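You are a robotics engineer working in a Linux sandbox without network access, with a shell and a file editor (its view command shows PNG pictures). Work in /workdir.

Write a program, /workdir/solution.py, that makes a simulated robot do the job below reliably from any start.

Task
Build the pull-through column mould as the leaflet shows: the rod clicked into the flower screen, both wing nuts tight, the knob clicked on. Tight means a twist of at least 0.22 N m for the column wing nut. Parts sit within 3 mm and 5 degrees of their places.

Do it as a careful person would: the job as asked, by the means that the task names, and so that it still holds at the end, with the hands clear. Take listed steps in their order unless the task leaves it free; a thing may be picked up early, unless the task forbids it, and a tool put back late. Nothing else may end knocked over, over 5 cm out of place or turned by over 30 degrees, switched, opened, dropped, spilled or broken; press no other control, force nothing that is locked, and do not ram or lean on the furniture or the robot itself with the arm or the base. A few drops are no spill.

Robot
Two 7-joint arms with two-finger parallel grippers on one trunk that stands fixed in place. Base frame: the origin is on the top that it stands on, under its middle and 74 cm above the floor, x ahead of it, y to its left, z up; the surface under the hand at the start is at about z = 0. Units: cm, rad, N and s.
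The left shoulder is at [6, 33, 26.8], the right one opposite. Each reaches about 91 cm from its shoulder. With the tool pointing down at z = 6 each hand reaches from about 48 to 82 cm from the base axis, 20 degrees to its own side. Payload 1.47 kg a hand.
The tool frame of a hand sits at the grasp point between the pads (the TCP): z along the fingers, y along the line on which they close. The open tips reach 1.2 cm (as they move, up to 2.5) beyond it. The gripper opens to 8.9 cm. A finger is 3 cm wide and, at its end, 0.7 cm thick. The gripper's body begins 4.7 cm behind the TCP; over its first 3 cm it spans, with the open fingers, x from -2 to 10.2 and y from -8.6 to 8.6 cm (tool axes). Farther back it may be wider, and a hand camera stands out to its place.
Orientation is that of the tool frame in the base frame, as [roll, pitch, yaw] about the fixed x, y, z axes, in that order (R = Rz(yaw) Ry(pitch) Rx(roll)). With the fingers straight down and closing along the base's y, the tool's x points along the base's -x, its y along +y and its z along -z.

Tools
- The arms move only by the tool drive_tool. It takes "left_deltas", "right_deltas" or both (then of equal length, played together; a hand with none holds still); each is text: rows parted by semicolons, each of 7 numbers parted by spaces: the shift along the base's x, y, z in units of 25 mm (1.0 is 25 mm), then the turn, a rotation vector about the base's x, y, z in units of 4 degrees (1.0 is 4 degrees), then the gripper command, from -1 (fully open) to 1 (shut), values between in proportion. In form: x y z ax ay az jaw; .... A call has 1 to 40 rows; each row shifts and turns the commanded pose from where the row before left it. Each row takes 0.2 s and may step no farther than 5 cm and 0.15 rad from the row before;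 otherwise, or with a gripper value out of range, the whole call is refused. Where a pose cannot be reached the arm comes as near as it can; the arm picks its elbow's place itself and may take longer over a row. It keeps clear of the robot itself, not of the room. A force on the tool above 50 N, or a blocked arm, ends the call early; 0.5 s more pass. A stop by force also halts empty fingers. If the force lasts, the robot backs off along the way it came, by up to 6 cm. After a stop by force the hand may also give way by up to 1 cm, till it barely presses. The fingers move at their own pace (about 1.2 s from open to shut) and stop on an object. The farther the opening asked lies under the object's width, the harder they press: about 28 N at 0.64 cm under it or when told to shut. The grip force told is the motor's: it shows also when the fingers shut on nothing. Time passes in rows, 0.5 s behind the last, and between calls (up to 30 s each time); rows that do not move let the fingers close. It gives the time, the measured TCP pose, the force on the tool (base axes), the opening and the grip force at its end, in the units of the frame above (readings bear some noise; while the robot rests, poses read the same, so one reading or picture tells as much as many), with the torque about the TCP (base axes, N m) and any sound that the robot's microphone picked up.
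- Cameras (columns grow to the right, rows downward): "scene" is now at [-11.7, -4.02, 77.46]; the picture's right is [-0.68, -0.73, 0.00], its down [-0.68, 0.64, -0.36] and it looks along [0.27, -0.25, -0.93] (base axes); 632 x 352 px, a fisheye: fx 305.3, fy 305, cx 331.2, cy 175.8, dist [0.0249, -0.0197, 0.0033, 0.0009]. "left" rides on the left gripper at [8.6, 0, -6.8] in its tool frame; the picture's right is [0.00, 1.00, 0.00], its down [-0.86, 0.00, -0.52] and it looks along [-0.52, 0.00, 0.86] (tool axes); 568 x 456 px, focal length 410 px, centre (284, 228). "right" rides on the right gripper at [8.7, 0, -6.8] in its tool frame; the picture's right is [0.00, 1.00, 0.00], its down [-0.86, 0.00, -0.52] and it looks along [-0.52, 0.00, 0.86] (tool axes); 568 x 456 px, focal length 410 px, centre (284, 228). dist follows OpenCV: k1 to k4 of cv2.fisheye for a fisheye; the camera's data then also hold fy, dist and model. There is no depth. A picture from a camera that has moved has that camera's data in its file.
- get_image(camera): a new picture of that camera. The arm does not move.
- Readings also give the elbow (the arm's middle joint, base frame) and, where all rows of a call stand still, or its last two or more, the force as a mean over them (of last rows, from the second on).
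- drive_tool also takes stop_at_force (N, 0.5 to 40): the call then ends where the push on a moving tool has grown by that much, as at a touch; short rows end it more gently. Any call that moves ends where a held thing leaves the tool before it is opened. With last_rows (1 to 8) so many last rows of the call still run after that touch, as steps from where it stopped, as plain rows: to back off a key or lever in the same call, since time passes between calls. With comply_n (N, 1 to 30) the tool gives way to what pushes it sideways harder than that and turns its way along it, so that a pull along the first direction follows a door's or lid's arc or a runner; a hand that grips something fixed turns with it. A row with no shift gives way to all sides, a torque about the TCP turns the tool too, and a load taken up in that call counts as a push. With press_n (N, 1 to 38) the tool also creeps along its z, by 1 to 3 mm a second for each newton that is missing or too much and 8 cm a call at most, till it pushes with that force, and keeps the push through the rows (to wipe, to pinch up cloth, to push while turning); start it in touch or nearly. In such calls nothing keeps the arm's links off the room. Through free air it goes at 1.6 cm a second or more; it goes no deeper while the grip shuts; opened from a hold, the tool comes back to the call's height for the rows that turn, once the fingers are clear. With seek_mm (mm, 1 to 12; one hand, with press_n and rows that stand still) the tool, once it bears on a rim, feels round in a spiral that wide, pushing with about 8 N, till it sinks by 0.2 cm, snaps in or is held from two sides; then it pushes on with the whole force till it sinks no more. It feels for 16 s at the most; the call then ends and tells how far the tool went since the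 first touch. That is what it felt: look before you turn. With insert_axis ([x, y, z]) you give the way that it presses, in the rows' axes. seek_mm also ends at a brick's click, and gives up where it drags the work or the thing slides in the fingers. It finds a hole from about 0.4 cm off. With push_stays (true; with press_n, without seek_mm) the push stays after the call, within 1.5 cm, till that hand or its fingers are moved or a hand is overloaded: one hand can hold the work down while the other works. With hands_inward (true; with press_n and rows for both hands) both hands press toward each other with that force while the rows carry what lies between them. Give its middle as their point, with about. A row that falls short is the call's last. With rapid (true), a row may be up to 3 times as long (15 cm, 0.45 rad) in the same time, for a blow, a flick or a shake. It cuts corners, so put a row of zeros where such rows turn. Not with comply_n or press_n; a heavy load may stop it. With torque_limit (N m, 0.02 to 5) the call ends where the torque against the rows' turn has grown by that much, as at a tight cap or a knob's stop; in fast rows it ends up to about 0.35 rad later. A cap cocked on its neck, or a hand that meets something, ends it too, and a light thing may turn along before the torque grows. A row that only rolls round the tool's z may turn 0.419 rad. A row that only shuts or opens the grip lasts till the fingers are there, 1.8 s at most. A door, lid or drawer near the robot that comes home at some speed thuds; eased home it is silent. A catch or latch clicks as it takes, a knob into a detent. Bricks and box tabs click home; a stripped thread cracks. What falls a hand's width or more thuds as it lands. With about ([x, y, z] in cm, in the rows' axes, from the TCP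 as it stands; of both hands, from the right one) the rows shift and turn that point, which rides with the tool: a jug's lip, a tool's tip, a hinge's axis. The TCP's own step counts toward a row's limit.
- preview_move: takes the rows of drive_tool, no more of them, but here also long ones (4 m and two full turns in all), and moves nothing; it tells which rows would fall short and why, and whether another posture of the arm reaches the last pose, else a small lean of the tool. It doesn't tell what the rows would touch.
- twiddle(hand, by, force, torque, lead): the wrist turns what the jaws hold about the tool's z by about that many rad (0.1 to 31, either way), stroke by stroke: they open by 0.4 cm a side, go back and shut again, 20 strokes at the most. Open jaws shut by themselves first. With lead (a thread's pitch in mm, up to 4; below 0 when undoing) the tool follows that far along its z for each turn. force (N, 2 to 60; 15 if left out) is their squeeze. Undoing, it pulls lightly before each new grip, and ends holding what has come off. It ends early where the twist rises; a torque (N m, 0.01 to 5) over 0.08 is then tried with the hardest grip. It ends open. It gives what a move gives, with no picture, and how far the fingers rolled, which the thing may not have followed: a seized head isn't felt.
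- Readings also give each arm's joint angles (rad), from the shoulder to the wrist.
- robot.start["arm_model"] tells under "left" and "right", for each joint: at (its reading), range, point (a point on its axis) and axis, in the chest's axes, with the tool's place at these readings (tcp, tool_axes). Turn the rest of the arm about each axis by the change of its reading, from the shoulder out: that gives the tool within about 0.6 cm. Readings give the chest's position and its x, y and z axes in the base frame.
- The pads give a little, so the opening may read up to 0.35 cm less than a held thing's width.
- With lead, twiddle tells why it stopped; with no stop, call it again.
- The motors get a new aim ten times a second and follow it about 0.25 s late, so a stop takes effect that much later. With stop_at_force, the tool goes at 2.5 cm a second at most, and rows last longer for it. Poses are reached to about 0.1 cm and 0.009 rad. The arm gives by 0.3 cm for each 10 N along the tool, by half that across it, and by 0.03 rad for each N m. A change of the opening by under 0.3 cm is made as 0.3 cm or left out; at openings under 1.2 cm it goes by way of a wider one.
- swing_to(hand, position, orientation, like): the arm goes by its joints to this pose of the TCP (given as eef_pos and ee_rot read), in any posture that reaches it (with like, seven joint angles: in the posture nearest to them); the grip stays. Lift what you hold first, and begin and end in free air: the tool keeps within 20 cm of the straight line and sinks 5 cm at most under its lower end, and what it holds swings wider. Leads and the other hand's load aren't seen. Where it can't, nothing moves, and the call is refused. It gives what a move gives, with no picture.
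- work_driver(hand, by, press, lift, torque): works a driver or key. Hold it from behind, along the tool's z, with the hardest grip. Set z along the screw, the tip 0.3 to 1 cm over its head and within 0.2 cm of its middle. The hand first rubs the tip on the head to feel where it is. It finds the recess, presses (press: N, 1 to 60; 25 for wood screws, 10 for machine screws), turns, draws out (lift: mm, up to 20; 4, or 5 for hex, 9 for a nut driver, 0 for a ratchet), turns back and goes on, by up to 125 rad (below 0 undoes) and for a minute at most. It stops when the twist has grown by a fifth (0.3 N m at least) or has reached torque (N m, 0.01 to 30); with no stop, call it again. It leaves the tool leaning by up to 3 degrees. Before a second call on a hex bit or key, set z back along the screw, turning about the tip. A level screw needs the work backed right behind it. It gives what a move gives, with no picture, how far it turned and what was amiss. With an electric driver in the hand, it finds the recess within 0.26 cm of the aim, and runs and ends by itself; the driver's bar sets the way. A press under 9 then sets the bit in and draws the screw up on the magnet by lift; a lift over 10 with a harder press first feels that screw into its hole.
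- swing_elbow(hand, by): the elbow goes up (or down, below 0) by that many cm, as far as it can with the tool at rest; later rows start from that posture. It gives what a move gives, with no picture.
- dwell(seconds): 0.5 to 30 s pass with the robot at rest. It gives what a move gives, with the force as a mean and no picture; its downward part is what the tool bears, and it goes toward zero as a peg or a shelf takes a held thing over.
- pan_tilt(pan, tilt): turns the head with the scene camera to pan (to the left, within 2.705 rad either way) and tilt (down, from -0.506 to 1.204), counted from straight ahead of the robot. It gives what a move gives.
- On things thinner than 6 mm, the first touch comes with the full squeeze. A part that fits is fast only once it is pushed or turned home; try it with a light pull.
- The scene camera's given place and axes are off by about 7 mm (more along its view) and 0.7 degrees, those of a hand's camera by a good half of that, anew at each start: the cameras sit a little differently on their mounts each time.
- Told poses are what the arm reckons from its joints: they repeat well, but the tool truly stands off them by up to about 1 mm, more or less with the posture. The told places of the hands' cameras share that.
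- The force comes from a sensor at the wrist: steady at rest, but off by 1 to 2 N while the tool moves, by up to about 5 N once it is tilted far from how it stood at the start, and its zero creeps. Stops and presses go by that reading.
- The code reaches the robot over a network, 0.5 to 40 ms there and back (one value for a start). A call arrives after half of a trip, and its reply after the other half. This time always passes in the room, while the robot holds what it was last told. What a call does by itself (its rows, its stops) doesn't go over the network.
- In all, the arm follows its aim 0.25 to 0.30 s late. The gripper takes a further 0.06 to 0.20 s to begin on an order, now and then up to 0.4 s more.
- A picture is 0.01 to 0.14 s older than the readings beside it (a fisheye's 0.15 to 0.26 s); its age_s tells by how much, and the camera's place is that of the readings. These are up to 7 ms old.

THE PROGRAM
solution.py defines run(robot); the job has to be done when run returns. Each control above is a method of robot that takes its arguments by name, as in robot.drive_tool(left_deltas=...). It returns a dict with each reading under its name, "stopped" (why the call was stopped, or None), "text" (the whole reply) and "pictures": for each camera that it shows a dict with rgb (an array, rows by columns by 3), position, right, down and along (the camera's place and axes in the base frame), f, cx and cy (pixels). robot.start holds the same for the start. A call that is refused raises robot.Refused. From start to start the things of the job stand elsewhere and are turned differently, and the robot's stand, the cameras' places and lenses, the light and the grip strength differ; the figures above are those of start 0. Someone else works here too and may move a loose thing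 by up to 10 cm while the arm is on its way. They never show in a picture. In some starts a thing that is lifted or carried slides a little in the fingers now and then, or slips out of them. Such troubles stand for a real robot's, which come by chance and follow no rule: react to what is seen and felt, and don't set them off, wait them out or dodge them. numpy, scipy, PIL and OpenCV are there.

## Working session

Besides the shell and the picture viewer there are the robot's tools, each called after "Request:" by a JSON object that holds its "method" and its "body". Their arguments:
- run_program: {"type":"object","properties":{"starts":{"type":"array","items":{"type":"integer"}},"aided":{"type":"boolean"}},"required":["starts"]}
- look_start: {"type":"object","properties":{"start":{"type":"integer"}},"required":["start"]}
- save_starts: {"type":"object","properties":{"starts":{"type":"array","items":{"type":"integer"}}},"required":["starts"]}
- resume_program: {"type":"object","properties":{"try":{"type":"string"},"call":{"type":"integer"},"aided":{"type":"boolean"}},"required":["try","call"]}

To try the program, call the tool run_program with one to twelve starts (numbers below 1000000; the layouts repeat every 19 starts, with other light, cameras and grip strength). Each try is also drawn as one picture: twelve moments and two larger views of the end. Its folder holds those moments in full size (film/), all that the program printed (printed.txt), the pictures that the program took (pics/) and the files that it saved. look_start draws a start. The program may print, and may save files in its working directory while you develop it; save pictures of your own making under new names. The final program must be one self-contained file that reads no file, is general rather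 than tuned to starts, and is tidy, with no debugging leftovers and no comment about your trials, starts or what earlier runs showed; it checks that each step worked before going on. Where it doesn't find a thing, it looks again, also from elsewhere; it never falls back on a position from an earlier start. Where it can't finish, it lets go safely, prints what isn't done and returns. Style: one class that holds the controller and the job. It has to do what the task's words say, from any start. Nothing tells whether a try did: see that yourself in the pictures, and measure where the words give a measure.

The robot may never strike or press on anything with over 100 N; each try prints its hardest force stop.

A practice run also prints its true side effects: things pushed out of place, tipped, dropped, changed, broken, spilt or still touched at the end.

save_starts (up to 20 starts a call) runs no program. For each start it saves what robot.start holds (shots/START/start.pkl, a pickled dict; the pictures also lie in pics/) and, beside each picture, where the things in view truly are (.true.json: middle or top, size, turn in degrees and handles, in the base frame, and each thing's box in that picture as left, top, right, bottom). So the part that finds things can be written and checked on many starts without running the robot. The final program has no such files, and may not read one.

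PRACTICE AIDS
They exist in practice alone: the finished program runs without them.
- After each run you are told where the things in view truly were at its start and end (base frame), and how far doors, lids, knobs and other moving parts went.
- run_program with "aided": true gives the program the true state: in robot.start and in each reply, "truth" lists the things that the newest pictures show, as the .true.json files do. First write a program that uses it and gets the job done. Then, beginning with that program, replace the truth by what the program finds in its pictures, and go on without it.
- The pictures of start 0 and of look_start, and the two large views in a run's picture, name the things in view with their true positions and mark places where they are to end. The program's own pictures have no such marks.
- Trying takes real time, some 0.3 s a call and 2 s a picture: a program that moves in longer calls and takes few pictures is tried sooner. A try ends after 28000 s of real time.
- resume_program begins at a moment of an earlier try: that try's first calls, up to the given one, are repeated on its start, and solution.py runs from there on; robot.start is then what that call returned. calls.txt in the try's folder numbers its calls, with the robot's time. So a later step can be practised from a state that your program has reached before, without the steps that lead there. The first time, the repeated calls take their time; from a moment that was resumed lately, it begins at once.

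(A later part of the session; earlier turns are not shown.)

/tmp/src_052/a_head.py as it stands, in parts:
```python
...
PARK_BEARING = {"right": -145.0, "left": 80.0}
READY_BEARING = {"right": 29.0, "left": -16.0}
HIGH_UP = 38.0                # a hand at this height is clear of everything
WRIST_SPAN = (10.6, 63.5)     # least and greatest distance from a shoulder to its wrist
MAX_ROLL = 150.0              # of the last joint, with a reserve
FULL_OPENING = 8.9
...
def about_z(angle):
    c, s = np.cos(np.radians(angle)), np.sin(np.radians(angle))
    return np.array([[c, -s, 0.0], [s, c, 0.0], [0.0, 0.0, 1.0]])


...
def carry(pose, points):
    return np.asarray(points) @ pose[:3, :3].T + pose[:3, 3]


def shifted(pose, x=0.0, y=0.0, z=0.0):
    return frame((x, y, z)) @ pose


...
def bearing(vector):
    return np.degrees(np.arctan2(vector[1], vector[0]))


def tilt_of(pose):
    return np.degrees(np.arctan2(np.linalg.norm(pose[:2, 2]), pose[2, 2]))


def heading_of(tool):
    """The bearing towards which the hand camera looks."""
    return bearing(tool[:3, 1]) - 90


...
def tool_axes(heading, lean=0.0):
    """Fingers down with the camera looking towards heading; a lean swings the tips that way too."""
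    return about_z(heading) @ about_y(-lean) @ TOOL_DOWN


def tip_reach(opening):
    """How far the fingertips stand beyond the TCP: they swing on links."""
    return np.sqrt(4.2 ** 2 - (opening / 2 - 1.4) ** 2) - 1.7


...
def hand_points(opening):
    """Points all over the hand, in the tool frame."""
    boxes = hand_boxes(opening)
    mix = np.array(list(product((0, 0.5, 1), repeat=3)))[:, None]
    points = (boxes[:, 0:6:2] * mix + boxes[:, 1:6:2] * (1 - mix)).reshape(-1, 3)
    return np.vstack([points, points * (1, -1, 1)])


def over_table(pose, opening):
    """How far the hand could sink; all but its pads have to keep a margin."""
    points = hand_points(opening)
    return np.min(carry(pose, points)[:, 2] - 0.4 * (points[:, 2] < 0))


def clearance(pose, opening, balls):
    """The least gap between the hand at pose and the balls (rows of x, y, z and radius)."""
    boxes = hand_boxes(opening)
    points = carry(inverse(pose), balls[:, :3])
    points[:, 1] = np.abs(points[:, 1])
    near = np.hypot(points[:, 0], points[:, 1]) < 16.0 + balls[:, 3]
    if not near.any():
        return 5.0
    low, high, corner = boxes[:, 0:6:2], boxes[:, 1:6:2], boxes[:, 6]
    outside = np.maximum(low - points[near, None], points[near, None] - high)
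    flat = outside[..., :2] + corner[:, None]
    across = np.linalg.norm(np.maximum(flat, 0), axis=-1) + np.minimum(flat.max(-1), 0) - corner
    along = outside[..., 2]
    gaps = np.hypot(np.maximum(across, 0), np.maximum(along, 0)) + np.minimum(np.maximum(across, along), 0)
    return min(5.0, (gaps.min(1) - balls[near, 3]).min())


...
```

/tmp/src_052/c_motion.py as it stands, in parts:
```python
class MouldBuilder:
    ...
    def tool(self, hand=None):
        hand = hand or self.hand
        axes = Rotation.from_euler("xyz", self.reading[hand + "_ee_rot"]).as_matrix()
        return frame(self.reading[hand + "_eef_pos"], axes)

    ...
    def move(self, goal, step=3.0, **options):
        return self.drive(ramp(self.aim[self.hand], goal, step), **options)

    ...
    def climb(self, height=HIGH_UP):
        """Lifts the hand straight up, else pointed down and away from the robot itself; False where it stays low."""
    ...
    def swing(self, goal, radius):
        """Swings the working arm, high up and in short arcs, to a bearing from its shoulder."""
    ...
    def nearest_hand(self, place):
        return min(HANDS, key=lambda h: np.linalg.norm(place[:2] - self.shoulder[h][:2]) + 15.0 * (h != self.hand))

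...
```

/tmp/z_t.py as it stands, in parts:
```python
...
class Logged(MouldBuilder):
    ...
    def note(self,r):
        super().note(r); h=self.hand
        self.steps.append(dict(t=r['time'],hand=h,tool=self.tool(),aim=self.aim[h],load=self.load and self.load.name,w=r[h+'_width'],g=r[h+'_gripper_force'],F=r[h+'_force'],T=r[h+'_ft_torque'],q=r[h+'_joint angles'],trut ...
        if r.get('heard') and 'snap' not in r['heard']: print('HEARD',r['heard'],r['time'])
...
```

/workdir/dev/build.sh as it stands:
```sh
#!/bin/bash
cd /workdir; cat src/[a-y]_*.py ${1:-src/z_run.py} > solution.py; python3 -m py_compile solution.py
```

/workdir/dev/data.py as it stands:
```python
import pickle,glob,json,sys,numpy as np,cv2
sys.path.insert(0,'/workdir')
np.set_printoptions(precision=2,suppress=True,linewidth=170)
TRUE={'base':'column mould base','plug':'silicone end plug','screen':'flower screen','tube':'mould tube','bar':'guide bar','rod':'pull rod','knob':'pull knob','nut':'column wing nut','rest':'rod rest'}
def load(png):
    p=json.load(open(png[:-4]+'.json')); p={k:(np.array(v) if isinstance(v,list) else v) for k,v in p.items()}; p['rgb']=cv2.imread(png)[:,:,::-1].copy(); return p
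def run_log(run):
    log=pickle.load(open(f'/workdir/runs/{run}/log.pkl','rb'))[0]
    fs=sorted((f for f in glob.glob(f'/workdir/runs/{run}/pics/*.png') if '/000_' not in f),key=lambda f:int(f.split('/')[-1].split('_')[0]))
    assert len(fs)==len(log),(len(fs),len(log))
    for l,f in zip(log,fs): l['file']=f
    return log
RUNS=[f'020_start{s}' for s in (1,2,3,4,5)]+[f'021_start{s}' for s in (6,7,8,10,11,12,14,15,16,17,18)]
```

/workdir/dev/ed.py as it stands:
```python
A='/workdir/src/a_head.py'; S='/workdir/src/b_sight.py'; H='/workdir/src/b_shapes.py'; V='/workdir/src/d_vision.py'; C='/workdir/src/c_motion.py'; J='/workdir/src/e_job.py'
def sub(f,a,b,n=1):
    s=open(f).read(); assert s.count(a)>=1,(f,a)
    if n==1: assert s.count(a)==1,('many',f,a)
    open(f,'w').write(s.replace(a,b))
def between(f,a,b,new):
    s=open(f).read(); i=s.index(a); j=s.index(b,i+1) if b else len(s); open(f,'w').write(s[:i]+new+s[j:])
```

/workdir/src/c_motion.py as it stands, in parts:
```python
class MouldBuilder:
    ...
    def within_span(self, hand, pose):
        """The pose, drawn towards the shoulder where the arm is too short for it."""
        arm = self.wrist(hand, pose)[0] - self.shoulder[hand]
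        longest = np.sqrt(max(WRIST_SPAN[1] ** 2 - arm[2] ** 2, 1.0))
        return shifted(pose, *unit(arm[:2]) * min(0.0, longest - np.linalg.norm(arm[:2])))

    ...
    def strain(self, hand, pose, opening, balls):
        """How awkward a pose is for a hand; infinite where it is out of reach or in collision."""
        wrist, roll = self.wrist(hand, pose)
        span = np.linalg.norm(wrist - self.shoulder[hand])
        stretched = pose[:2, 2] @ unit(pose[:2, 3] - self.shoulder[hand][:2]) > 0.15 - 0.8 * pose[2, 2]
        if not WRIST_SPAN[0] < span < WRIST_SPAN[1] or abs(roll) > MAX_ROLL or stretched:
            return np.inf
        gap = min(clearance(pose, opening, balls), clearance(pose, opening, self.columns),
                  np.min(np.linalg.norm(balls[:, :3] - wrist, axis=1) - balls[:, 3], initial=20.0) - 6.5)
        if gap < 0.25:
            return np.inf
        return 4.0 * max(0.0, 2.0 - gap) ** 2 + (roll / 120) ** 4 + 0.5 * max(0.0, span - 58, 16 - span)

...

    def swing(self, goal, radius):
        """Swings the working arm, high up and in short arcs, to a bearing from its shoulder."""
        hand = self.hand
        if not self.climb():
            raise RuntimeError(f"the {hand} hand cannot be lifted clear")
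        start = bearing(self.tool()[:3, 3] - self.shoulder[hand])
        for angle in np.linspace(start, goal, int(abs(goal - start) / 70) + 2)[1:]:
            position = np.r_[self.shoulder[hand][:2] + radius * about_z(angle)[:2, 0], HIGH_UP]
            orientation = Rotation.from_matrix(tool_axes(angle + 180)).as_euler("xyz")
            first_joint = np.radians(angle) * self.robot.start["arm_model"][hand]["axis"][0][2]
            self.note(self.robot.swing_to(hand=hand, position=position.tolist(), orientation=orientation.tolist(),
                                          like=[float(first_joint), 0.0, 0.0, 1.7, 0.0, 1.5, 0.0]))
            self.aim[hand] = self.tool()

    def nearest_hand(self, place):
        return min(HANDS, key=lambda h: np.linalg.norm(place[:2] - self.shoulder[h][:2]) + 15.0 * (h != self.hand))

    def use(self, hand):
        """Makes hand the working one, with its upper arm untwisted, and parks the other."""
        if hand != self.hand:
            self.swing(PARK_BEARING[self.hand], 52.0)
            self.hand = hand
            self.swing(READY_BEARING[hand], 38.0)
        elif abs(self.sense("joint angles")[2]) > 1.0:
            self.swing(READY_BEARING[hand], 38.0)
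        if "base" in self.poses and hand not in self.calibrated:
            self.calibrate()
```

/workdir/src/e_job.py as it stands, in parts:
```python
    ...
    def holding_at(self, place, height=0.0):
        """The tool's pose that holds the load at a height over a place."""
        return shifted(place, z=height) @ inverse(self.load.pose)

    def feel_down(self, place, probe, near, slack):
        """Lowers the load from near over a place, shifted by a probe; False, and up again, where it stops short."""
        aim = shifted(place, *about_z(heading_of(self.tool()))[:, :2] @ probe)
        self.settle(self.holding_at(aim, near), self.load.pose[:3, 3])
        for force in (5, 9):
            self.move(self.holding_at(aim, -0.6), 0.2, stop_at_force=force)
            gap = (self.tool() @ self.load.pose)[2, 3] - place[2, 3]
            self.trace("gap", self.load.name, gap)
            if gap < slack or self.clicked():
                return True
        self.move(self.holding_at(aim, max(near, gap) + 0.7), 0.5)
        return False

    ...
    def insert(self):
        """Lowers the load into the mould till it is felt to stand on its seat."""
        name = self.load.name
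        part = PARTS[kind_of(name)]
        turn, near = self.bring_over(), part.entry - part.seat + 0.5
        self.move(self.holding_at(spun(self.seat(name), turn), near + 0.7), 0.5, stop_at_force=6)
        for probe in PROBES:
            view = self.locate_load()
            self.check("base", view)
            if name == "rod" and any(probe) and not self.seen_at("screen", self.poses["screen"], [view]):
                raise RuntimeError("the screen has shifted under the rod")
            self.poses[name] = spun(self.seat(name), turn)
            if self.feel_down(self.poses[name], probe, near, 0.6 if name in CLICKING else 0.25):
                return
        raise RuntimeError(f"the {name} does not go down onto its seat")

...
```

Request:
{"method": "run_program", "body": {"starts": [156,137,118,42,139,158,120,4], "aided": true}}

```text
start 156: the program ran to its end; ended at 397 s after 304 calls; force stops 2, the hardest at 50 N; side effects: none; picture: runs/055_start156/film.png
truly, at the start (base frame, cm): column mould base middle [13.1, -14.5, 8.5], turned 170.0 degrees; silicone end plug middle [32.7, 6.2, 1.0], turned -44.0 degrees; flower screen middle [38.8, -18.8, 1.1], turned -66.0 degrees; mould tube middle [18.0, 12.1, 6.0], turned 114.0 degrees; guide bar middle [37.3, -38.6, 0.6], turned -165.0 degrees; pull rod middle [32.9, -3.1, 9.0], turned -114.0 degrees; column wing nut middle [33.1, -28.3, 1.0], turned 115.0 degrees; column wing nut middle [17.3, -29.9, 1.0], turned 95.0 degrees; rod rest middle [32.9, -3.1, 1.8], turned -114.0 degrees; column mould leaflet middle [58.6, -12.0, 13.3], turned -92.0 degrees; letter k block middle [18.3, 21.5, 1.2], turned 90.0 degrees; letter e block middle [24.8, 27.0, 1.2], turned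 -90.0 degrees
truly, at the end (base frame, cm): column mould base middle [13.1, -14.5, 8.5], turned 170.0 degrees; silicone end plug middle [13.1, -14.5, 2.4], turned -38.0 degrees; flower screen middle [13.1, -14.5, 4.2], turned -139.0 degrees; mould tube middle [18.0, 12.1, 6.0], turned 114.0 degrees; guide bar middle [37.3, -38.6, 0.6], turned -165.0 degrees; pull rod middle [13.1, -14.5, 12.3], turned -95.0 degrees; pull knob middle [25.9, -39.3, 1.4], turned -169.0 degrees; column wing nut middle [33.1, -28.3, 1.0], turned 115.0 degrees; column wing nut middle [17.3, -29.9, 1.0], turned 95.0 degrees; soap stamp leaflet middle [51.7, 38.5, 13.3], turned -90.0 degrees; rod rest middle [32.9, -3.1, 1.8], turned -114.0 degrees
spoil (0.35, False)
seat plug True 0.57 0.09 left 151
seat screen False 0.39 0.24 right 243
Trying again: the screen is not seen on its seat.
seat screen False 0.63 0.46 right 276
seat screen True 0.81 0.1 right 353
seat rod True 0.61 0.03 right 396
The mould is built.
done 3 546

start 137: the program ran to its end; ended at 476 s after 362 calls; force stops 2, the hardest at 54 N; side effects: none; picture: runs/055_start137/film.png
truly, at the start (base frame, cm): column mould base middle [13.1, -14.5, 8.5], turned 170.0 degrees; silicone end plug middle [32.7, 6.2, 1.0], turned -44.0 degrees; flower screen middle [38.8, -18.8, 1.1], turned -66.0 degrees; mould tube middle [18.0, 12.1, 6.0], turned 114.0 degrees; guide bar middle [37.3, -38.6, 0.6], turned -165.0 degrees; pull rod middle [32.9, -3.1, 9.0], turned -114.0 degrees; column wing nut middle [33.1, -28.3, 1.0], turned 115.0 degrees; column mould leaflet middle [58.6, -12.0, 13.3], turned -92.0 degrees; rod rest middle [32.9, -3.1, 1.8], turned -114.0 degrees; letter i block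 middle [24.8, 21.5, 1.2], turned -90.0 degrees
truly, at the end (base frame, cm): column mould base middle [13.1, -14.5, 8.5], turned 170.0 degrees; silicone end plug middle [13.1, -14.5, 2.4], turned -154.0 degrees; flower screen middle [13.1, -14.5, 4.2], turned -117.0 degrees; mould tube middle [18.0, 12.1, 6.0], turned 114.0 degrees; guide bar middle [37.3, -38.6, 0.6], turned -165.0 degrees; pull rod middle [13.1, -14.5, 12.3], turned -141.0 degrees; pull knob middle [25.9, -39.3, 1.4], turned -169.0 degrees; rod rest middle [32.9, -3.2, 1.8], turned -115.0 degrees
spoil (0.7, True)
seat plug True 0.54 0.02 left 161
seat screen False 0.2 0.11 right 253
Trying again: the screen has shifted under the rod.
seat screen False 0.64 0.52 right 340
seat screen True 0.83 0.06 left 435
seat rod True 0.8 0.02 left 474
The mould is built.
done 3 651

start 118: the program ran to its end; ended at 412 s after 325 calls; force stops 0; side effects: none; picture: runs/055_start118/film.png
truly, at the start (base frame, cm): column mould base middle [13.1, -14.5, 8.5], turned 170.0 degrees; silicone end plug middle [32.7, 6.2, 1.0], turned -44.0 degrees; flower screen middle [38.8, -18.8, 1.1], turned -66.0 degrees; mould tube middle [18.0, 12.1, 6.0], turned 114.0 degrees; guide bar middle [37.3, -38.6, 0.6], turned -165.0 degrees; pull rod middle [32.9, -3.1, 9.0], turned -114.0 degrees; column wing nut middle [17.3, -29.9, 1.0], turned 95.0 degrees; column mould leaflet middle [58.5, -12.1, 13.3], turned -92.0 degrees; rod rest middle [32.9, -3.1, 1.8], turned -114.0 degrees; letter i block middle [24.8, 21.5, 1.2], turned -90.0 degrees
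truly, at the end (base frame, cm): column mould base middle [13.1, -14.5, 8.5], turned 170.0 degrees; silicone end plug middle [13.1, -14.5, 2.4], turned -39.0 degrees; flower screen middle [13.1, -14.4, 4.2], turned -20.0 degrees; mould tube middle [18.0, 12.1, 6.0], turned 114.0 degrees; guide bar middle [37.3, -38.6, 0.6], turned -165.0 degrees; pull rod middle [13.1, -14.4, 12.3], turned -131.0 degrees; pull knob middle [25.9, -39.3, 1.4], turned -169.0 degrees; column wing nut middle [17.3, -29.9, 1.0], turned 95.0 degrees; rod rest middle [32.8, -3.1, 1.8], turned -114.0 degrees
spoil (0.35, True)
seat plug True 0.71 0.05 left 152
seat screen False 0.46 0.4 left 186
Trying again: the screen has shifted under the rod.
seat screen False 0.66 0.44 left 268
seat screen True 0.81 0.05 left 375
seat rod True 0.8 0.04 left 410
The mould is built.
done 3 561

start 42: the program ran to its end; ended at 229 s after 186 calls; force stops 0; side effects: none; picture: runs/055_start42/film.png
truly, at the start (base frame, cm): column mould base middle [13.1, -14.5, 8.5], turned 170.0 degrees; silicone end plug middle [32.7, 6.2, 1.0], turned -44.0 degrees; flower screen middle [38.8, -18.8, 1.1], turned -66.0 degrees; mould tube middle [18.0, 12.1, 6.0], turned 114.0 degrees; guide bar middle [37.3, -38.6, 0.6], turned -165.0 degrees; pull rod middle [32.9, -3.1, 9.0], turned -114.0 degrees; column wing nut middle [17.3, -29.9, 1.0], turned 95.0 degrees; column mould leaflet middle [58.6, -12.0, 13.3], turned -92.0 degrees; rod rest middle [32.9, -3.1, 1.8], turned -114.0 degrees
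truly, at the end (base frame, cm): column mould base middle [13.1, -14.5, 8.5], turned 170.0 degrees; silicone end plug middle [13.1, -14.5, 2.4], turned -158.0 degrees; flower screen middle [13.1, -14.5, 4.2], turned -165.0 degrees; mould tube middle [18.0, 12.1, 6.0], turned 114.0 degrees; guide bar middle [37.3, -38.6, 0.6], turned -165.0 degrees; pull rod middle [13.1, -14.5, 12.3], turned -137.0 degrees; pull knob middle [25.9, -39.3, 1.4], turned -169.0 degrees; column wing nut middle [17.3, -29.9, 1.0], turned 95.0 degrees; rod rest middle [32.9, -3.1, 1.8], turned -114.0 degrees
spoil None
seat plug True 0.53 0.08 left 152
seat screen True 0.71 0.02 left 187
seat rod True 0.78 0.04 left 227
The mould is built.
done 3 275

start 139: the program ran to its end; ended at 848 s after 632 calls; force stops 1, the hardest at 50 N; side effects: none; picture: runs/055_start139/film.png
truly, at the start (base frame, cm): column mould base middle [26.5, -33.4, 8.5], turned 174.0 degrees; silicone end plug middle [12.1, -16.0, 1.0], turned 86.0 degrees; flower screen middle [33.9, 2.4, 1.1], turned 98.0 degrees; mould tube middle [24.1, 1.6, 6.0], turned -114.0 degrees; pull rod middle [37.2, -6.9, 9.0], turned -126.0 degrees; pull knob middle [39.5, -39.3, 1.4], turned 133.0 degrees; column wing nut middle [37.9, -22.7, 1.0], turned 35.0 degrees; column wing nut middle [26.1, -10.8, 1.0], turned -98.0 degrees; rod rest middle [37.2, -6.9, 1.8], turned -126.0 degrees; letter i block middle [24.8, 11.5, 1.2], turned -90.0 degrees; column mould leaflet middle [58.2, -30.3, 13.3], turned -87.0 degrees; letter k block middle [18.3, 11.5, 1.2], turned 90.0 degrees; letter e block middle [24.8, 17.0, 1.2], turned -90.0 degrees; letter o block middle [18.3, 17.0, 1.2], turned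 -90.0 degrees; soap stamp leaflet middle [51.7, 28.5, 13.3], turned -90.0 degrees
truly, at the end (base frame, cm): column mould base middle [26.5, -33.3, 8.5], turned 174.0 degrees; silicone end plug middle [26.5, -33.3, 2.4], turned 96.0 degrees; flower screen middle [26.5, -33.3, 4.2], turned -155.0 degrees; mould tube middle [24.1, 1.6, 6.0], turned -114.0 degrees; pull rod middle [32.0, -40.2, 0.4], turned 108.0 degrees; pull knob middle [40.0, -40.1, 1.4], turned 126.0 degrees; column wing nut middle [37.9, -22.7, 1.0], turned 35.0 degrees; column wing nut middle [26.1, -10.8, 1.0], turned -98.0 degrees; blender stand base middle [31.8, 89.8, 1.5], turned -90.0 degrees; rod rest middle [37.2, -6.9, 1.8], turned -126.0 degrees; stand blender shaft middle [21.8, 110.0, 9.0], turned -90.0 degrees; letter i block middle [24.8, 11.5, 1.2], turned -90.0 degrees
spoil (0.7, True)
seat plug True 0.44 0.08 right 112
seat screen False 0.14 0.11 right 151
seat rod False 0.22 0.03 right 192
Trying again: the rod is not seen on its seat.
seat rod False 0.12 0.04 right 220
seat screen False 0.22 0.1 right 287
Trying again: the screen has swung out of place in the fingers.
seat screen True 0.7 0.08 right 524
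Trying again: no hand can take the rod where it is.
seat screen True 0.81 0.09 right 604
Trying again: no hand can take the rod where it is.
seat screen True 0.81 0.08 right 683
Trying again: no hand can take the rod where it is.
seat screen True 0.8 0.08 right 760
Trying again: no hand can take the rod where it is.
seat screen True 0.81 0.09 right 838
Stopped: no hand can take the rod where it is. Not done: rod.
done 2 1013

start 158: the program ran to its end; ended at 325 s after 250 calls; force stops 0; side effects: none; picture: runs/055_start158/film.png
truly, at the start (base frame, cm): column mould base middle [26.5, -33.4, 8.5], turned 174.0 degrees; silicone end plug middle [12.1, -16.0, 1.0], turned 86.0 degrees; flower screen middle [33.9, 2.4, 1.1], turned 98.0 degrees; mould tube middle [24.1, 1.6, 6.0], turned -114.0 degrees; pull rod middle [37.2, -6.9, 9.0], turned -126.0 degrees; pull knob middle [39.5, -39.3, 1.4], turned 133.0 degrees; column wing nut middle [37.9, -22.7, 1.0], turned 35.0 degrees; column wing nut middle [26.1, -10.8, 1.0], turned -98.0 degrees; rod rest middle [37.2, -6.9, 1.8], turned -126.0 degrees; column mould leaflet middle [58.2, -30.3, 13.3], turned -87.0 degrees; letter e block middle [24.8, 17.0, 1.2], turned -90.0 degrees; letter k block middle [18.3, 11.5, 1.2], turned 90.0 degrees; soap stamp leaflet middle [51.7, 28.5, 13.3], turned -90.0 degrees; letter o block middle [18.3, 17.0, 1.2], turned -90.0 degrees
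truly, at the end (base frame, cm): column mould base middle [26.5, -33.4, 8.5], turned 174.0 degrees; silicone end plug middle [26.5, -33.3, 2.4], turned 96.0 degrees; flower screen middle [26.4, -33.3, 4.2], turned -70.0 degrees; mould tube middle [24.1, 1.6, 6.0], turned -114.0 degrees; guide bar middle [13.5, -47.1, 0.6], turned 32.0 degrees; pull rod middle [26.4, -33.3, 12.3], turned -176.0 degrees; column wing nut middle [37.9, -22.7, 1.0], turned 35.0 degrees; column wing nut middle [26.1, -10.8, 1.0], turned -98.0 degrees; blender stand base middle [31.8, 89.8, 1.5], turned -90.0 degrees; stand blender shaft middle [21.8, 110.0, 9.0], turned -90.0 degrees; column mould leaflet middle [58.2, -30.3, 13.3], turned -87.0 degrees
spoil (0.35, False)
seat plug True 0.5 0.04 right 119
seat screen False 0.28 0.11 right 157
Trying again: the screen is not seen on its seat.
seat screen False 0.66 0.23 right 188
seat screen True 0.73 0.13 right 280
seat rod True 0.82 0.05 right 323
The mould is built.
done 3 420

start 120: the program ran to its end; ended at 308 s after 244 calls; force stops 0; side effects: none; picture: runs/055_start120/film.png
truly, at the start (base frame, cm): column mould base middle [26.5, -33.4, 8.5], turned 174.0 degrees; silicone end plug middle [12.1, -16.0, 1.0], turned 86.0 degrees; flower screen middle [33.9, 2.4, 1.1], turned 98.0 degrees; mould tube middle [24.1, 1.6, 6.0], turned -114.0 degrees; pull rod middle [37.2, -6.9, 9.0], turned -126.0 degrees; pull knob middle [39.5, -39.3, 1.4], turned 133.0 degrees; column wing nut middle [37.9, -22.7, 1.0], turned 35.0 degrees; column wing nut middle [26.1, -10.8, 1.0], turned -98.0 degrees; column mould leaflet middle [58.2, -30.3, 13.3], turned -87.0 degrees; rod rest middle [37.2, -6.9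, 1.8], turned -126.0 degrees; soap stamp leaflet middle [51.7, 28.5, 13.3], turned -90.0 degrees; letter i block middle [24.8, 11.5, 1.2], turned -90.0 degrees; letter e block middle [24.8, 17.0, 1.2], turned -90.0 degrees; letter k block middle [18.3, 11.5, 1.2], turned 90.0 degrees; letter o block middle [18.3, 17.0, 1.2], turned -90.0 degrees
truly, at the end (base frame, cm): column mould base middle [26.5, -33.4, 8.5], turned 174.0 degrees; silicone end plug middle [26.5, -33.3, 2.4], turned 96.0 degrees; flower screen middle [26.5, -33.3, 4.2], turned 123.0 degrees; mould tube middle [24.1, 1.6, 6.0], turned -114.0 degrees; guide bar middle [13.5, -47.1, 0.6], turned 32.0 degrees; pull rod middle [26.5, -33.3, 12.3], turned -176.0 degrees; column wing nut middle [37.9, -22.7, 1.0], turned 35.0 degrees; column wing nut middle [26.1, -10.8, 1.0], turned -98.0 degrees; blender stand base middle [31.8, 89.8, 1.5], turned -90.0 degrees; column mould leaflet middle [58.2, -30.3, 13.3], turned -87.0 degrees
spoil (0.35, False)
seat plug True 0.52 0.05 right 113
seat screen False 0.33 0.4 right 153
Trying again: the screen is not seen on its seat.
seat screen False 0.63 0.4 right 184
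seat screen True 0.71 0.04 right 264
seat rod True 0.77 0.05 right 306
The mould is built.
done 3 426

start 4: the program ran to its end; ended at 381 s after 279 calls; force stops 0; side effects: none; picture: runs/055_start4/film.png
truly, at the start (base frame, cm): column mould base middle [13.1, -14.5, 8.5], turned 170.0 degrees; silicone end plug middle [32.7, 6.2, 1.0], turned -44.0 degrees; flower screen middle [38.8, -18.8, 1.1], turned -66.0 degrees; mould tube middle [18.0, 12.1, 6.0], turned 114.0 degrees; guide bar middle [37.3, -38.6, 0.6], turned -165.0 degrees; pull rod middle [32.9, -3.1, 9.0], turned -114.0 degrees; column wing nut middle [33.1, -28.3, 1.0], turned 115.0 degrees; column wing nut middle [17.3, -29.9, 1.0], turned 95.0 degrees; column mould leaflet middle [58.6, -12.0, 13.3], turned -92.0 degrees; rod rest middle [32.9, -3.1, 1.8], turned -114.0 degrees; letter i block middle [24.8, 21.5, 1.2], turned -90.0 degrees
truly, at the end (base frame, cm): column mould base middle [13.1, -14.5, 8.5], turned 170.0 degrees; silicone end plug middle [13.0, -14.5, 2.4], turned -38.0 degrees; flower screen middle [13.0, -14.5, 4.2], turned -180.0 degrees; mould tube middle [18.0, 12.1, 6.0], turned 114.0 degrees; guide bar middle [37.3, -38.6, 0.6], turned -165.0 degrees; pull rod middle [13.0, -14.5, 12.3], turned -137.0 degrees; pull knob middle [25.9, -39.3, 1.4], turned -169.0 degrees; rod rest middle [32.9, -3.1, 1.8], turned -114.0 degrees
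spoil (0.35, False)
seat plug True 0.72 0.04 left 157
seat screen False 0.43 0.34 left 193
Trying again: the screen is not seen on its seat.
seat screen False 0.61 0.4 left 222
seat screen True 0.75 0.05 left 340
seat rod True 0.83 0.04 left 379
The mould is built.
done 3 485
```

```bash
cd /workdir && cat > dev/t63.py <<'EOF'
# where force stops happened
from v1 import *
for r in sorted(sum([glob.glob(f'/workdir/runs/{p}*') for p in sys.argv[1:]],[])):
    steps=pickle.load(open(f'{r}/log.pkl','rb'))[1]
    for i,s in enumerate(steps):
        if s['stopped'] and not any(k in s['stopped'] for k in('grown','touch','torque','left the')):
            print(r[-12:],s['stopped'][:150])
            for q in steps[i-4:i+3]:
                print('   ',q['t'],q['call'],q['hand'],q['load'],q['tool'][:3,3].round(1),round(tilt_of(q['tool'])),q['w'],q['F'],[ (t[0],t[1],np.round(t[2],2)) for t in q.get('trace',[]) if len(t)>2])
EOF
python3 dev/t63.py 055 | cut -c1-200 | head -60
```

```text
055_start118 stopped in row 7 (left hand): the force on the tool changed by as much as was asked; the commanded pose now lies on the row's line, as far along as th
    135.6 94 left plug [ 13.1 -14.6  17.5] 179 4.76 [0.3, 0.1, -0.3] []
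    140.7 95 left plug [ 13.2 -14.7   6. ] 179 4.76 [0.0, 0.0, -0.2] []
    141.5 96 left plug [ 13.2 -14.7   6.1] 179 4.76 [0.0, 0.0, -0.2] [('held', 'plug', np.float64(0.68)), ('check', 'base', np.float64(0.84))]
    142.5 98 left plug [ 13.2 -14.6   5.4] 179 4.76 [0.0, 0.2, -0.4] []
    144.5 99 left plug [ 13.2 -14.6   4.3] 179 4.76 [0.2, 0.5, 0.6] [('gap', 'plug', np.float64(-0.08))]
    145.6 100 left plug [ 13.2 -14.7   4.3] 179 4.76 [-0.2, 1.6, 4.3] []
    146.7 101 left plug [ 13.2 -14.7   4.3] 179 4.76 [-0.9, 4.1, 8.9] []
055_start118 stopped in row 6 (left hand): the force on the tool changed by as much as was asked; the commanded pose now lies on the row's line, as far along as th
    174.9 131 left screen [ 13.1 -14.5  17.8] 179 1.59 [-0.1, 0.0, 0.2] []
    179.4 132 left screen [ 13.1 -14.6   8. ] 179 1.59 [-0.2, 0.0, 0.3] []
    180.2 133 left screen [ 13.1 -14.6   8. ] 179 1.59 [-0.1, 0.1, 0.3] [('held', 'screen', np.float64(0.78)), ('check', 'base', np.float64(0.83))]
    181.2 135 left screen [ 12.9 -14.9   7.3] 179 1.59 [0.3, 0.3, 0.3] []
    183.1 136 left screen [ 12.9 -14.9   6.6] 179 1.59 [0.1, 0.7, 1.1] [('gap', 'screen', np.float64(0.23))]
    184.6 137 left None [ 12.9 -14.9   6.6] 179 2.81 [0.1, 0.2, 0.4] []
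    185.5 138 left None [ 12.9 -14.9  10.1] 179 2.81 [0.0, 0.0, 0.5] []
055_start118 stopped in row 4 (left hand): the force on the tool changed by as much as was asked; the commanded pose now lies on the row's line, as far along as th
    211.4 167 left rod [ 13.1 -14.6  22.3] 180 0.76 [0.3, 0.2, 0.1] []
    212.2 168 left rod [ 13.1 -14.6  22.3] 180 0.76 [0.2, 0.4, 0.0] [('held', 'rod', np.float64(0.79)), ('check', 'base', np.float64(0.85))]
    213.2 170 left rod [ 13.1 -14.6  21.7] 180 0.76 [0.0, 0.1, 0.0] []
    213.9 171 left rod [ 13.  -14.6  21.6] 180 0.76 [0.3, 0.0, 0.0] []
    215.3 172 left rod [ 13.1 -14.6  21.4] 180 0.76 [0.2, 0.2, 1.4] [('gap', 'rod', np.float64(1.7))]
    216.9 173 left rod [ 13.1 -14.6  21.4] 180 0.76 [0.5, -0.1, 1.8] [('gap', 'rod', np.float64(1.66))]
    217.9 174 left rod [ 13.  -14.5  22.3] 180 0.76 [-0.1, 0.2, -0.3] []
055_start118 stopped in row 5 (left hand): the force on the tool changed by as much as was asked; the commanded pose now lies on the row's line, as far along as th
    212.2 168 left rod [ 13.1 -14.6  22.3] 180 0.76 [0.2, 0.4, 0.0] [('held', 'rod', np.float64(0.79)), ('check', 'base', np.float64(0.85))]
    213.2 170 left rod [ 13.1 -14.6  21.7] 180 0.76 [0.0, 0.1, 0.0] []
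    213.9 171 left rod [ 13.  -14.6  21.6] 180 0.76 [0.3, 0.0, 0.0] []
    215.3 172 left rod [ 13.1 -14.6  21.4] 180 0.76 [0.2, 0.2, 1.4] [('gap', 'rod', np.float64(1.7))]
    216.9 173 left rod [ 13.1 -14.6  21.4] 180 0.76 [0.5, -0.1, 1.8] [('gap', 'rod', np.float64(1.66))]
    217.9 174 left rod [ 13.  -14.5  22.3] 180 0.76 [-0.1, 0.2, -0.3] []
    218.6 175 left rod [ 13.  -14.5  22.3] 180 0.76 [0.2, 0.0, -0.3] [('held', 'rod', np.float64(0.77)), ('check', 'base', np.float64(0.82)), ('check', 'screen', np.float64(0.68))]
055_start118 stopped in row 22 (left hand): the force on the tool changed by as much as was asked; the commanded pose now lies on the row's line, as far along as t
    226.1 182 left rod [32.9 -3.2 20.2] 179 0.76 [0.1, 0.1, -0.2] []
    226.9 183 left rod [33.  -3.3 20.2] 179 0.76 [-0.1, 0.0, -0.2] []
    227.6 184 left rod [33.  -3.3 20.2] 179 0.76 [0.2, -0.1, -0.1] []
    228.3 185 left rod [33.  -3.2 20.2] 179 0.76 [0.1, -0.1, -0.2] []
    233.4 186 left rod [33.  -3.2 16.4] 179 0.76 [0.2, 0.3, 1.3] [('gap', 'rod', np.float64(-0.03))]
    234.5 187 left None [33.  -3.2 16.4] 179 1.96 [0.0, 0.2, 0.0] []
    235.5 188 left None [33.  -3.2 18.4] 179 1.96 [0.2, -0.4, 0.0] []
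055_start118 stopped in row 7 (left hand): the force on the tool changed by as much as was asked; the commanded pose now lies on the row's line, as far along as th
    363.5 278 left screen [ 13.2 -14.6  17.7] 179 1.56 [0.3, 0.3, -0.1] []
    368.1 279 left screen [ 13.1 -14.6   7.9] 179 1.56 [0.0, -0.1, 0.4] []
    368.8 280 left screen [ 13.1 -14.6   7.9] 179 1.56 [0.4, 0.0, 0.0] [('held', 'screen', np.float64(0.75)), ('check', 'base', np.float64(0.86))]
    369.9 282 left screen [ 13.2 -14.6   7.2] 179 1.56 [0.2, 0.1, 0.1] []
    371.8 283 left screen [ 13.1 -14.6   6.3] 179 1.56 [0.4, 0.3, 0.7] [('gap', 'screen', np.float64(-0.02))]
    373.0 284 left None [ 13.2 -14.6   6.2] 179 2.76 [0.4, -0.2, 0.3] []
    373.9 285 left None [ 13.2 -14.6   9.7] 178 2.76 [0.2, -0.1, 0.3] []
055_start118 stopped in row 13 (left hand): the force on the tool changed by as much as was asked; the commanded pose now lies on the row's line, as far along as t
    396.5 310 left rod [ 13.1 -14.6  22.4] 179 0.76 [0.1, 0.0, -0.2] []
    397.2 311 left rod [ 13.1 -14.5  22.4] 179 0.76 [0.2, 0.0, -0.4] [('held', 'rod', np.float64(0.78)), ('check', 'base', np.float64(0.85))]
    398.2 313 left rod [ 13.1 -14.6  21.7] 179 0.76 [0.5, 0.0, -0.3] []
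    398.9 314 left rod [ 13.1 -14.6  21.7] 179 0.76 [0.2, -0.2, 0.1] []
    402.1 315 left rod [ 13.2 -14.6  19.7] 179 0.76 [0.1, 0.2, 1.1] [('gap', 'rod', np.float64(-0.03))]
    403.2 316 left rod [ 13.2 -14.6  19.7] 179 0.76 [0.0, 0.5, 3.8] []
    404.4 317 left rod [ 13.1 -14.6  19.7] 179 0.76 [0.0, 0.6, 8.3] []
055_start120 stopped in row 7 (right hand): the force on the tool changed by as much as was asked; the commanded pose now lies on the row's line, as far along as t
    98.0 74 right plug [ 26.5 -32.6  17.8] 162 4.73 [-0.1, 0.1, -0.4] []
    103.2 75 right plug [ 26.5 -32.6   6.4] 162 4.73 [0.0, -0.1, -0.1] []
    104.0 76 right plug [ 26.5 -32.6   6.4] 162 4.73 [0.1, 0.2, -0.1] [('held', 'plug', np.float64(0.6)), ('check', 'base', np.float64(0.66))]Traceback (most recent call last):
  File "/workdir/dev/t63.py", line 9, in <module>
    print('   ',q['t'],q['call'],q['hand'],q['load'],q['tool'][:3,3].round(1),round(tilt_of(q['tool'])),q['w'],q['F'],[ (t[0],t[1],np.round(t[2],2)) for t in q.get('trace',[]) if len(t)>2])
    ~~~~~^^^^^^^^^^^^^^^^^^^^^^^^^^^^^^^^^^^^^^^^^^^^^^^^^^^^^^^^^^^^^^^^^^^^^^^^^^^^^^^^^^^^^^^^^^^^^^^^^^^^^^^^^^^^^^^^^^^^^^^^^^^^^^^^^^^^^^^^^^^^^^^^^^^^^^^^^^^^^^^^^^^^^^^^^^^^^^^^^^^^
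BrokenPipeError: [Errno 32] Broken pipe
```

```bash
cd /workdir && sed -i "s/('grown','touch'/('was asked','touch'/; s/np.round(t\[2\],2)/str(np.round(t[2],2))/" dev/t63.py && python3 dev/t63.py 055 2>&1 | cut -c1-170 | head -45
```

```text
055_start137 stopped (left hand): the force on the tool passed its limit at 50 N (the readings are from after the stop); the commanded pose is now the measured one
    167.5 114 left None [ 32.6 -19.1  23. ] 180 3.57 [-0.3, -0.1, 0.0] []
    170.1 115 left None [ 39.  -18.9   6.7] 180 3.57 [0.0, -0.2, 0.4] []
    170.9 116 left None [ 39.  -18.9   6.6] 180 3.57 [-0.3, -0.1, 0.2] [('check', 'screen', '0.0')]
    174.6 118 left None [ 38.2 -17.6  37.9] 180 3.57 [-0.4, -0.2, 0.2] []
    176.3 119 left None [59.2 17.  38.4] 179 3.57 [-1.0, -0.1, -0.2] []
    177.5 120 left None [59.4 21.  38.5] 178 3.57 [-0.8, -0.1, -0.8] []
    179.0 121 right None [-36.6 -62.9  37.9] 180 8.88 [0.2, -0.1, -0.2] []
055_start137 stopped (left hand): the force on the tool passed its limit at 54 N (the readings are from after the stop); the commanded pose is now the measured one
    170.1 115 left None [ 39.  -18.9   6.7] 180 3.57 [0.0, -0.2, 0.4] []
    170.9 116 left None [ 39.  -18.9   6.6] 180 3.57 [-0.3, -0.1, 0.2] [('check', 'screen', '0.0')]
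    174.6 118 left None [ 38.2 -17.6  37.9] 180 3.57 [-0.4, -0.2, 0.2] []
    176.3 119 left None [59.2 17.  38.4] 179 3.57 [-1.0, -0.1, -0.2] []
    177.5 120 left None [59.4 21.  38.5] 178 3.57 [-0.8, -0.1, -0.8] []
    179.0 121 right None [-36.6 -62.9  37.9] 180 8.88 [0.2, -0.1, -0.2] []
    181.1 122 right None [  8.1 -71.   38. ] 180 8.88 [-0.2, 0.1, -0.3] []
055_start139 stopped in row 22 (right hand): the force on the tool passed its limit at 50 N (the readings are from after the stop); the commanded pose is now the m
    360.6 276 right screen [14.7 -8.9  6.1] 175 4.72 [-0.7, -0.4, 0.1] []
    361.4 277 right screen [14.8 -8.8  6.2] 175 4.72 [-0.6, -0.5, 0.0] []
    362.1 278 right screen [14.8 -8.9  6.1] 175 4.72 [-0.4, -0.6, 0.1] []
    362.8 279 right screen [14.8 -8.8  6.2] 175 4.72 [-0.1, -0.6, 0.2] []
    367.6 280 right screen [14.8 -8.8  2.5] 175 4.72 [-0.3, -0.8, 0.6] [('gap', 'screen', '0.13')]
    368.7 281 right None [14.9 -8.8  2.5] 175 5.97 [-0.2, -0.3, 0.2] []
    369.7 282 right None [14.8 -8.9  4.5] 175 5.97 [-0.2, -0.1, 0.6] []
055_start156 stopped (left hand): the force on the tool passed its limit at 50 N (the readings are from after the stop); the commanded pose is now the measured one
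    155.5 109 left None [ 32.6 -18.9  23.1] 180 3.61 [-0.2, -0.3, 0.2] []
    157.6 110 left None [ 38.9 -18.8   6.7] 180 3.61 [0.2, -0.3, 0.4] []
    158.4 111 left None [ 38.8 -18.7   6.7] 180 3.61 [0.1, -0.2, 0.0] [('check', 'screen', '0.0')]
    162.0 113 left None [ 38.2 -17.7  37.9] 180 3.61 [0.1, 0.0, 0.0] []
    163.7 114 left None [59.3 20.9 38.5] 179 3.61 [0.2, -0.1, -0.2] []
    164.8 115 left None [59.4 24.3 38.6] 177 3.61 [-0.2, -0.3, -0.3] []
    167.4 116 right None [  7.9 -71.   38. ] 180 8.88 [-0.2, -0.4, 0.3] []
055_start156 stopped (left hand): the force on the tool passed its limit at 50 N (the readings are from after the stop); the commanded pose is now the measured one
    157.6 110 left None [ 38.9 -18.8   6.7] 180 3.61 [0.2, -0.3, 0.4] []
    158.4 111 left None [ 38.8 -18.7   6.7] 180 3.61 [0.1, -0.2, 0.0] [('check', 'screen', '0.0')]
    162.0 113 left None [ 38.2 -17.7  37.9] 180 3.61 [0.1, 0.0, 0.0] []
    163.7 114 left None [59.3 20.9 38.5] 179 3.61 [0.2, -0.1, -0.2] []
    164.8 115 left None [59.4 24.3 38.6] 177 3.61 [-0.2, -0.3, -0.3] []
    167.4 116 right None [  7.9 -71.   38. ] 180 8.88 [-0.2, -0.4, 0.3] []
    169.3 117 right None [ 39.2 -51.3  38. ] 180 8.88 [0.1, -0.1, 0.0] []
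```

```bash
cd /workdir/dev && cat > /tmp/t64.py <<'EOF'
import sys; sys.path.insert(0,'/workdir/dev')
from v1 import *
for r in ('055_start137','055_start156'):
    steps=pickle.load(open(f'/workdir/runs/{r}/log.pkl','rb'))[1]
    for s in steps:
        if s['stopped'] and 'passed' in s['stopped']:
            p=carry(s['tool'],hand_points(3.6)); print(r,s['t'],p[p[:,0].argmax()].round(1),round(heading_of(s['tool'])))
steps=pickle.load(open(f'/workdir/runs/055_start139/log.pkl','rb'))[1]
s=[s for s in steps if s['call']==280][0]; print(over_table(s['tool'],4.72),s['tool'][2,3],tip_reach(4.72), s['stopped'])
best=[]
for r in glob.glob('/workdir/runs/04[26]*/log.pkl'):
    steps=pickle.load(open(r,'rb'))[1]
    best.append((max(carry(s['tool'],hand_points(3.6))[:,0].max() for s in steps).round(1),r[-11:-8]))
print(sorted(best)[-6:])
EOF
python3 /tmp/t64.py; cd ..; python3 -c "
import json,glob
for s in (4,1,0):
    for o in json.load(open(glob.glob(f'shots/{s}/pics/*scene.true.json')[0])) if 1 else []:
        pass
" 2>&1 | tail -1; ls shots/4 shots/4/pics; ls runs/055_start156/film
```

```text
055_start137 176.3 [70.1 15.2 48.6] -198
055_start137 177.5 [70.1 19.4 45.3] -196
055_start156 163.7 [70.2 19.7 45. ] -194
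055_start156 164.8 [70.2 23.4 45.5] -191
-0.01994313925608493 2.5 2.3888140089761967 stopped in row 22 (right hand): the force on the tool passed its limit at 50 N (the readings are from after the stop); the commanded pose is now the measured one
[(np.float64(66.9), '108'), (np.float64(67.1), '109'), (np.float64(67.2), '103'), (np.float64(67.5), '134'), (np.float64(68.0), '127'), (np.float64(68.2), '104')]
shots/4:
pics
start.pkl

shots/4/pics:
000_left.json
000_left.png
000_left.true.json
000_right.json
000_right.png
000_right.true.json
000_scene.json
000_scene.png
000_scene.true.json
00_0s.png
01_27s.png
02_44s.png
03_69s.png
04_93s.png
05_115s.png
06_147s.png
07_175s.png
08_221s.png
09_275s.png
10_326s.png
11_397s.png
```

```bash
cd /workdir && python3 - <<'EOF'
import sys; sys.path.insert(0,'dev')
from ed import *
sub(A,'''WRIST_SPAN = (''','''FAR_SIDE = 69.0               # no part of a hand goes farther ahead, for a wall stands behind the table
WRIST_SPAN = (''')
sub(A,'''READY_BEARING = {"right": 29.0, "left": -16.0}
''','''READY_BEARING = {"right": 29.0, "left": -16.0}
PARK_RADIUS, SWING_RADIUS = 52.0, 38.0
''')
sub(A,'''def clearance(pose, opening, balls):''','''def before_wall(pose):
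    """How far the hand could go on ahead."""
    return FAR_SIDE - carry(pose, hand_points(FULL_OPENING))[:, 0].max()


def clearance(pose, opening, balls):''')
sub(C,'''clearance(pose, opening, self.columns),
''','''clearance(pose, opening, self.columns), before_wall(pose),
''')
sub(C,'''        """The pose, drawn towards the shoulder where the arm is too short for it."""
''','''        """The pose, drawn back from the wall, and towards the shoulder where the arm is too short for it."""
        pose = shifted(pose, x=min(0.0, before_wall(pose) - 1.0))
''')
between(C,'    def swing(','    def nearest_hand(','''    def swing(self, goal, radius=SWING_RADIUS):
        """Swings the working arm to a bearing from its shoulder: high up, drawn in, and in short arcs."""
        hand = self.hand
        if not self.climb():
            raise RuntimeError(f"the {hand} hand cannot be lifted clear")
        start = bearing(self.tool()[:3, 3] - self.shoulder[hand])
        on_the_way = np.linspace(start, goal, int(abs(goal - start) / 45) + 2)[1:-1]
        for angle, reach in [*product(on_the_way, [SWING_RADIUS]), (goal, radius)]:
            position = np.r_[self.shoulder[hand][:2] + reach * about_z(angle)[:2, 0], HIGH_UP]
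            orientation = Rotation.from_matrix(tool_axes(angle + 180)).as_euler("xyz")
            first_joint = np.radians(angle) * self.robot.start["arm_model"][hand]["axis"][0][2]
            self.note(self.robot.swing_to(hand=hand, position=position.tolist(), orientation=orientation.tolist(),
                                          like=[float(first_joint), 0.0, 0.0, 1.7, 0.0, 1.5, 0.0]))
            self.aim[hand] = self.tool()
            if self.reading["stopped"]:
                raise RuntimeError(f"the {hand} hand met something on its way")

''')
sub(C,'self.swing(PARK_BEARING[self.hand], 52.0)','self.swing(PARK_BEARING[self.hand], PARK_RADIUS)')
sub(C,'self.swing(READY_BEARING[hand], 38.0)','self.swing(READY_BEARING[hand])',0)
sub(J,'''        for force in (5, 9):
            self.move(self.holding_at(aim, -0.6), 0.2, stop_at_force=force)
''','''        depth = min(0.6, over_table(self.holding_at(aim), self.load.width) - 0.1)
        for force in (5, 9):
            self.move(self.holding_at(aim, -depth), 0.2, stop_at_force=force)
''')
sub(J,'''name == "rod" and any(probe) and not''','''name == "rod" and not''')
EOF
awk 'length>120' src/*.py; grep -n "within_span" src/*.py | cut -c1-150; python3 - <<'EOF'
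import pickle
for r in ('118','137'):
    for s in pickle.load(open(f'/workdir/runs/055_start{r}/log.pkl','rb'))[1]:
        for t in s.get('trace',[]):
            if t[:2]==('check','screen') and s['load']=='rod': print(r,t[2],t[3][:2,3])
EOF
```

```text
src/c_motion.py:122:    def within_span(self, hand, pose):
src/c_motion.py:173:            poses.append(self.within_span(hand, frame(position, about_z(heading) @ rotation(tilt) @ TOOL_DOWN)))
src/c_motion.py:204:        return [self.within_span(hand, pose) for a, b in zip([start] + corners, corners + [goal])
src/c_motion.py:241:                steps = [self.within_span(self.hand, pose) for pose in ramp(start, goal)]
src/d_vision.py:18:        self.travel(self.within_span(self.hand, frame(position, tool_axes(bearing(arm) + 180, -22))), slack=np.inf)
src/d_vision.py:31:            while clearance(self.within_span(hand, pose), FULL_OPENING, self.obstacles()) < 2.5:
src/d_vision.py:33:            self.travel(self.within_span(hand, pose), slack=np.inf)
src/e_job.py:57:            if apart(self.within_span(hand, over), over) < 0.01:
src/e_job.py:216:            self.travel(self.within_span(self.hand, above), slack=1.5)
118 0.6828587427465165 [ 12.89912168 -14.91873197]
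137 0.5762022814728941 [ 12.88131925 -15.04717267]
```

```bash
cd /workdir && dev/build.sh dev/z_log.py && cat dev/t52.py; sed -n 1,40p dev/v1.py | cut -c1-200
```

```text
# t52.py RUN kind t... : draws the traced fit of the looks nearest to the times
from v1 import *
np.set_printoptions(precision=2,suppress=True,linewidth=200)
r,kind=sys.argv[1:3]; ims=[]
log,steps,mount,wood,states=new_log(r)
for t in map(float,sys.argv[3:]):
    l=min((l for l in log if any(x[0] in('check','held','examine') and kind_of(x[1])==kind for x in steps[l['step']].get('trace',[]))),key=lambda l:abs(l['t']-t)); v=mk(l,mount[l['hand']],wood[l['hand']])
    x=[x for x in steps[l['step']]['trace'] if x[0] in('check','held','examine') and kind_of(x[1])==kind][0]
    print(l['t'],x[:3],middle_of(kind,x[3]),tilt_of(x[3]),[(o['centre'],o['yaw'],o['tilt']) for o in l['truth'] if o['name']==TRUE[kind]],l['tool'][:3,3],heading_of(l['tool']))
    ims.append(draw(v,[(kind,x[3],v.covers)],size=400,text=str(l['t'])))
save(ims,3)
import sys; sys.path.insert(0,'/workdir/dev')
from data import *
from solution import *
from vis import save
def truths(ls,kind):
    T={tuple(o['centre']):o for l in ls for o in l['truth'] if o['name']==TRUE[kind]}
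    h={'base':17,'rest':3.5}.get(kind) or PARTS[kind].height
    return [upright(*o['centre'][:2],o['foot_top_z'][0] if o['tilt']<1 else o['centre'][2]-h/2,o['yaw']) for o in T.values()]
def truth(l,kind,near=None):
    return min(truths([l],kind),key=lambda p:np.linalg.norm((p-(l['tool'] if near is None else near))[:3,3]),default=None)
def mk(l,mount,wood=None):
    p=load(l['file']); v=make_view(p,mount,l['tool'],l['w']); v.rgb=p['rgb']
    if wood is not None: balance(v,wood)
    return v
def draw(view,items,half=None,size=450,gain=1.25,text=''):
    pts=[outline(view,k,p,c)[1] for k,p,c in items]; a=pts[0] if len(pts[0]) else np.array([284+228j])
    u,v=(a.real.min()+a.real.max())/2,(a.imag.min()+a.imag.max())/2; half=half or max(np.ptp(a.real),np.ptp(a.imag))*.58+4; k=size/2/half
    im=cv2.warpAffine(np.clip(view.rgb[...,::-1]*gain,0,255).astype(np.uint8),np.array([[-k,0,size/2+u*k],[0,-k,size/2+v*k]]),(size,size),flags=cv2.INTER_CUBIC)
    for a,col in zip(pts,[(0,255,255),(255,255,0),(255,0,255)]*9):
        for z in a: cv2.circle(im,(int((size/2-(z.real-u)*k)*16),int((size/2-(z.imag-v)*k)*16)),12,col,-1,cv2.LINE_AA,4)
    cv2.putText(im,text,(3,14),0,.45,(0,255,0),1,cv2.LINE_AA)
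    return im
def cals():
    c=pickle.load(open('/tmp/cal0.pkl','rb')); c.update(pickle.load(open('/tmp/cal1.pkl','rb'))); return c
def new_log(run):
    log,steps,mount,wood,states=pickle.load(open(f'/workdir/runs/{run}/log.pkl','rb'))
    fs=sorted((f for f in glob.glob(f'/workdir/runs/{run}/pics/*.png') if '/000_' not in f),key=lambda f:int(f.split('/')[-1].split('_')[0]))
    assert len(fs)==len(log),(len(fs),len(log))
    for l,f in zip(log,fs): l['file']=f
    return log,steps,mount,wood,states
def drops():
    for r in sorted(glob.glob('/workdir/runs/023*')):
        r=r.split('/')[-1]; log,steps,mount,wood,states=new_log(r)
        for name in dict.fromkeys(l['drop'] for l in log if 'drop' in l):
            L=[l for l in log if l.get('drop')==name]; k=kind_of(name)
            c=[o for l in L[2:] for o in l['truth'] if o['name']==TRUE[k]]
            if not c: continue
            o=min(c,key=lambda o:np.linalg.norm(o['centre'][:2]-L[2]['tool'][:2,3]))
            if o['centre'][2]>0: yield SimpleNamespace(run=r,name=name,kind=k,L=L,o=o,state=pickle.loads(states[-1][2]),views=lambda L=L,mount=mount,wood=wood:[mk(l,mount['right'],wood['right']) for l
def crop(v,p,half,size=230,text='',items=()):
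```

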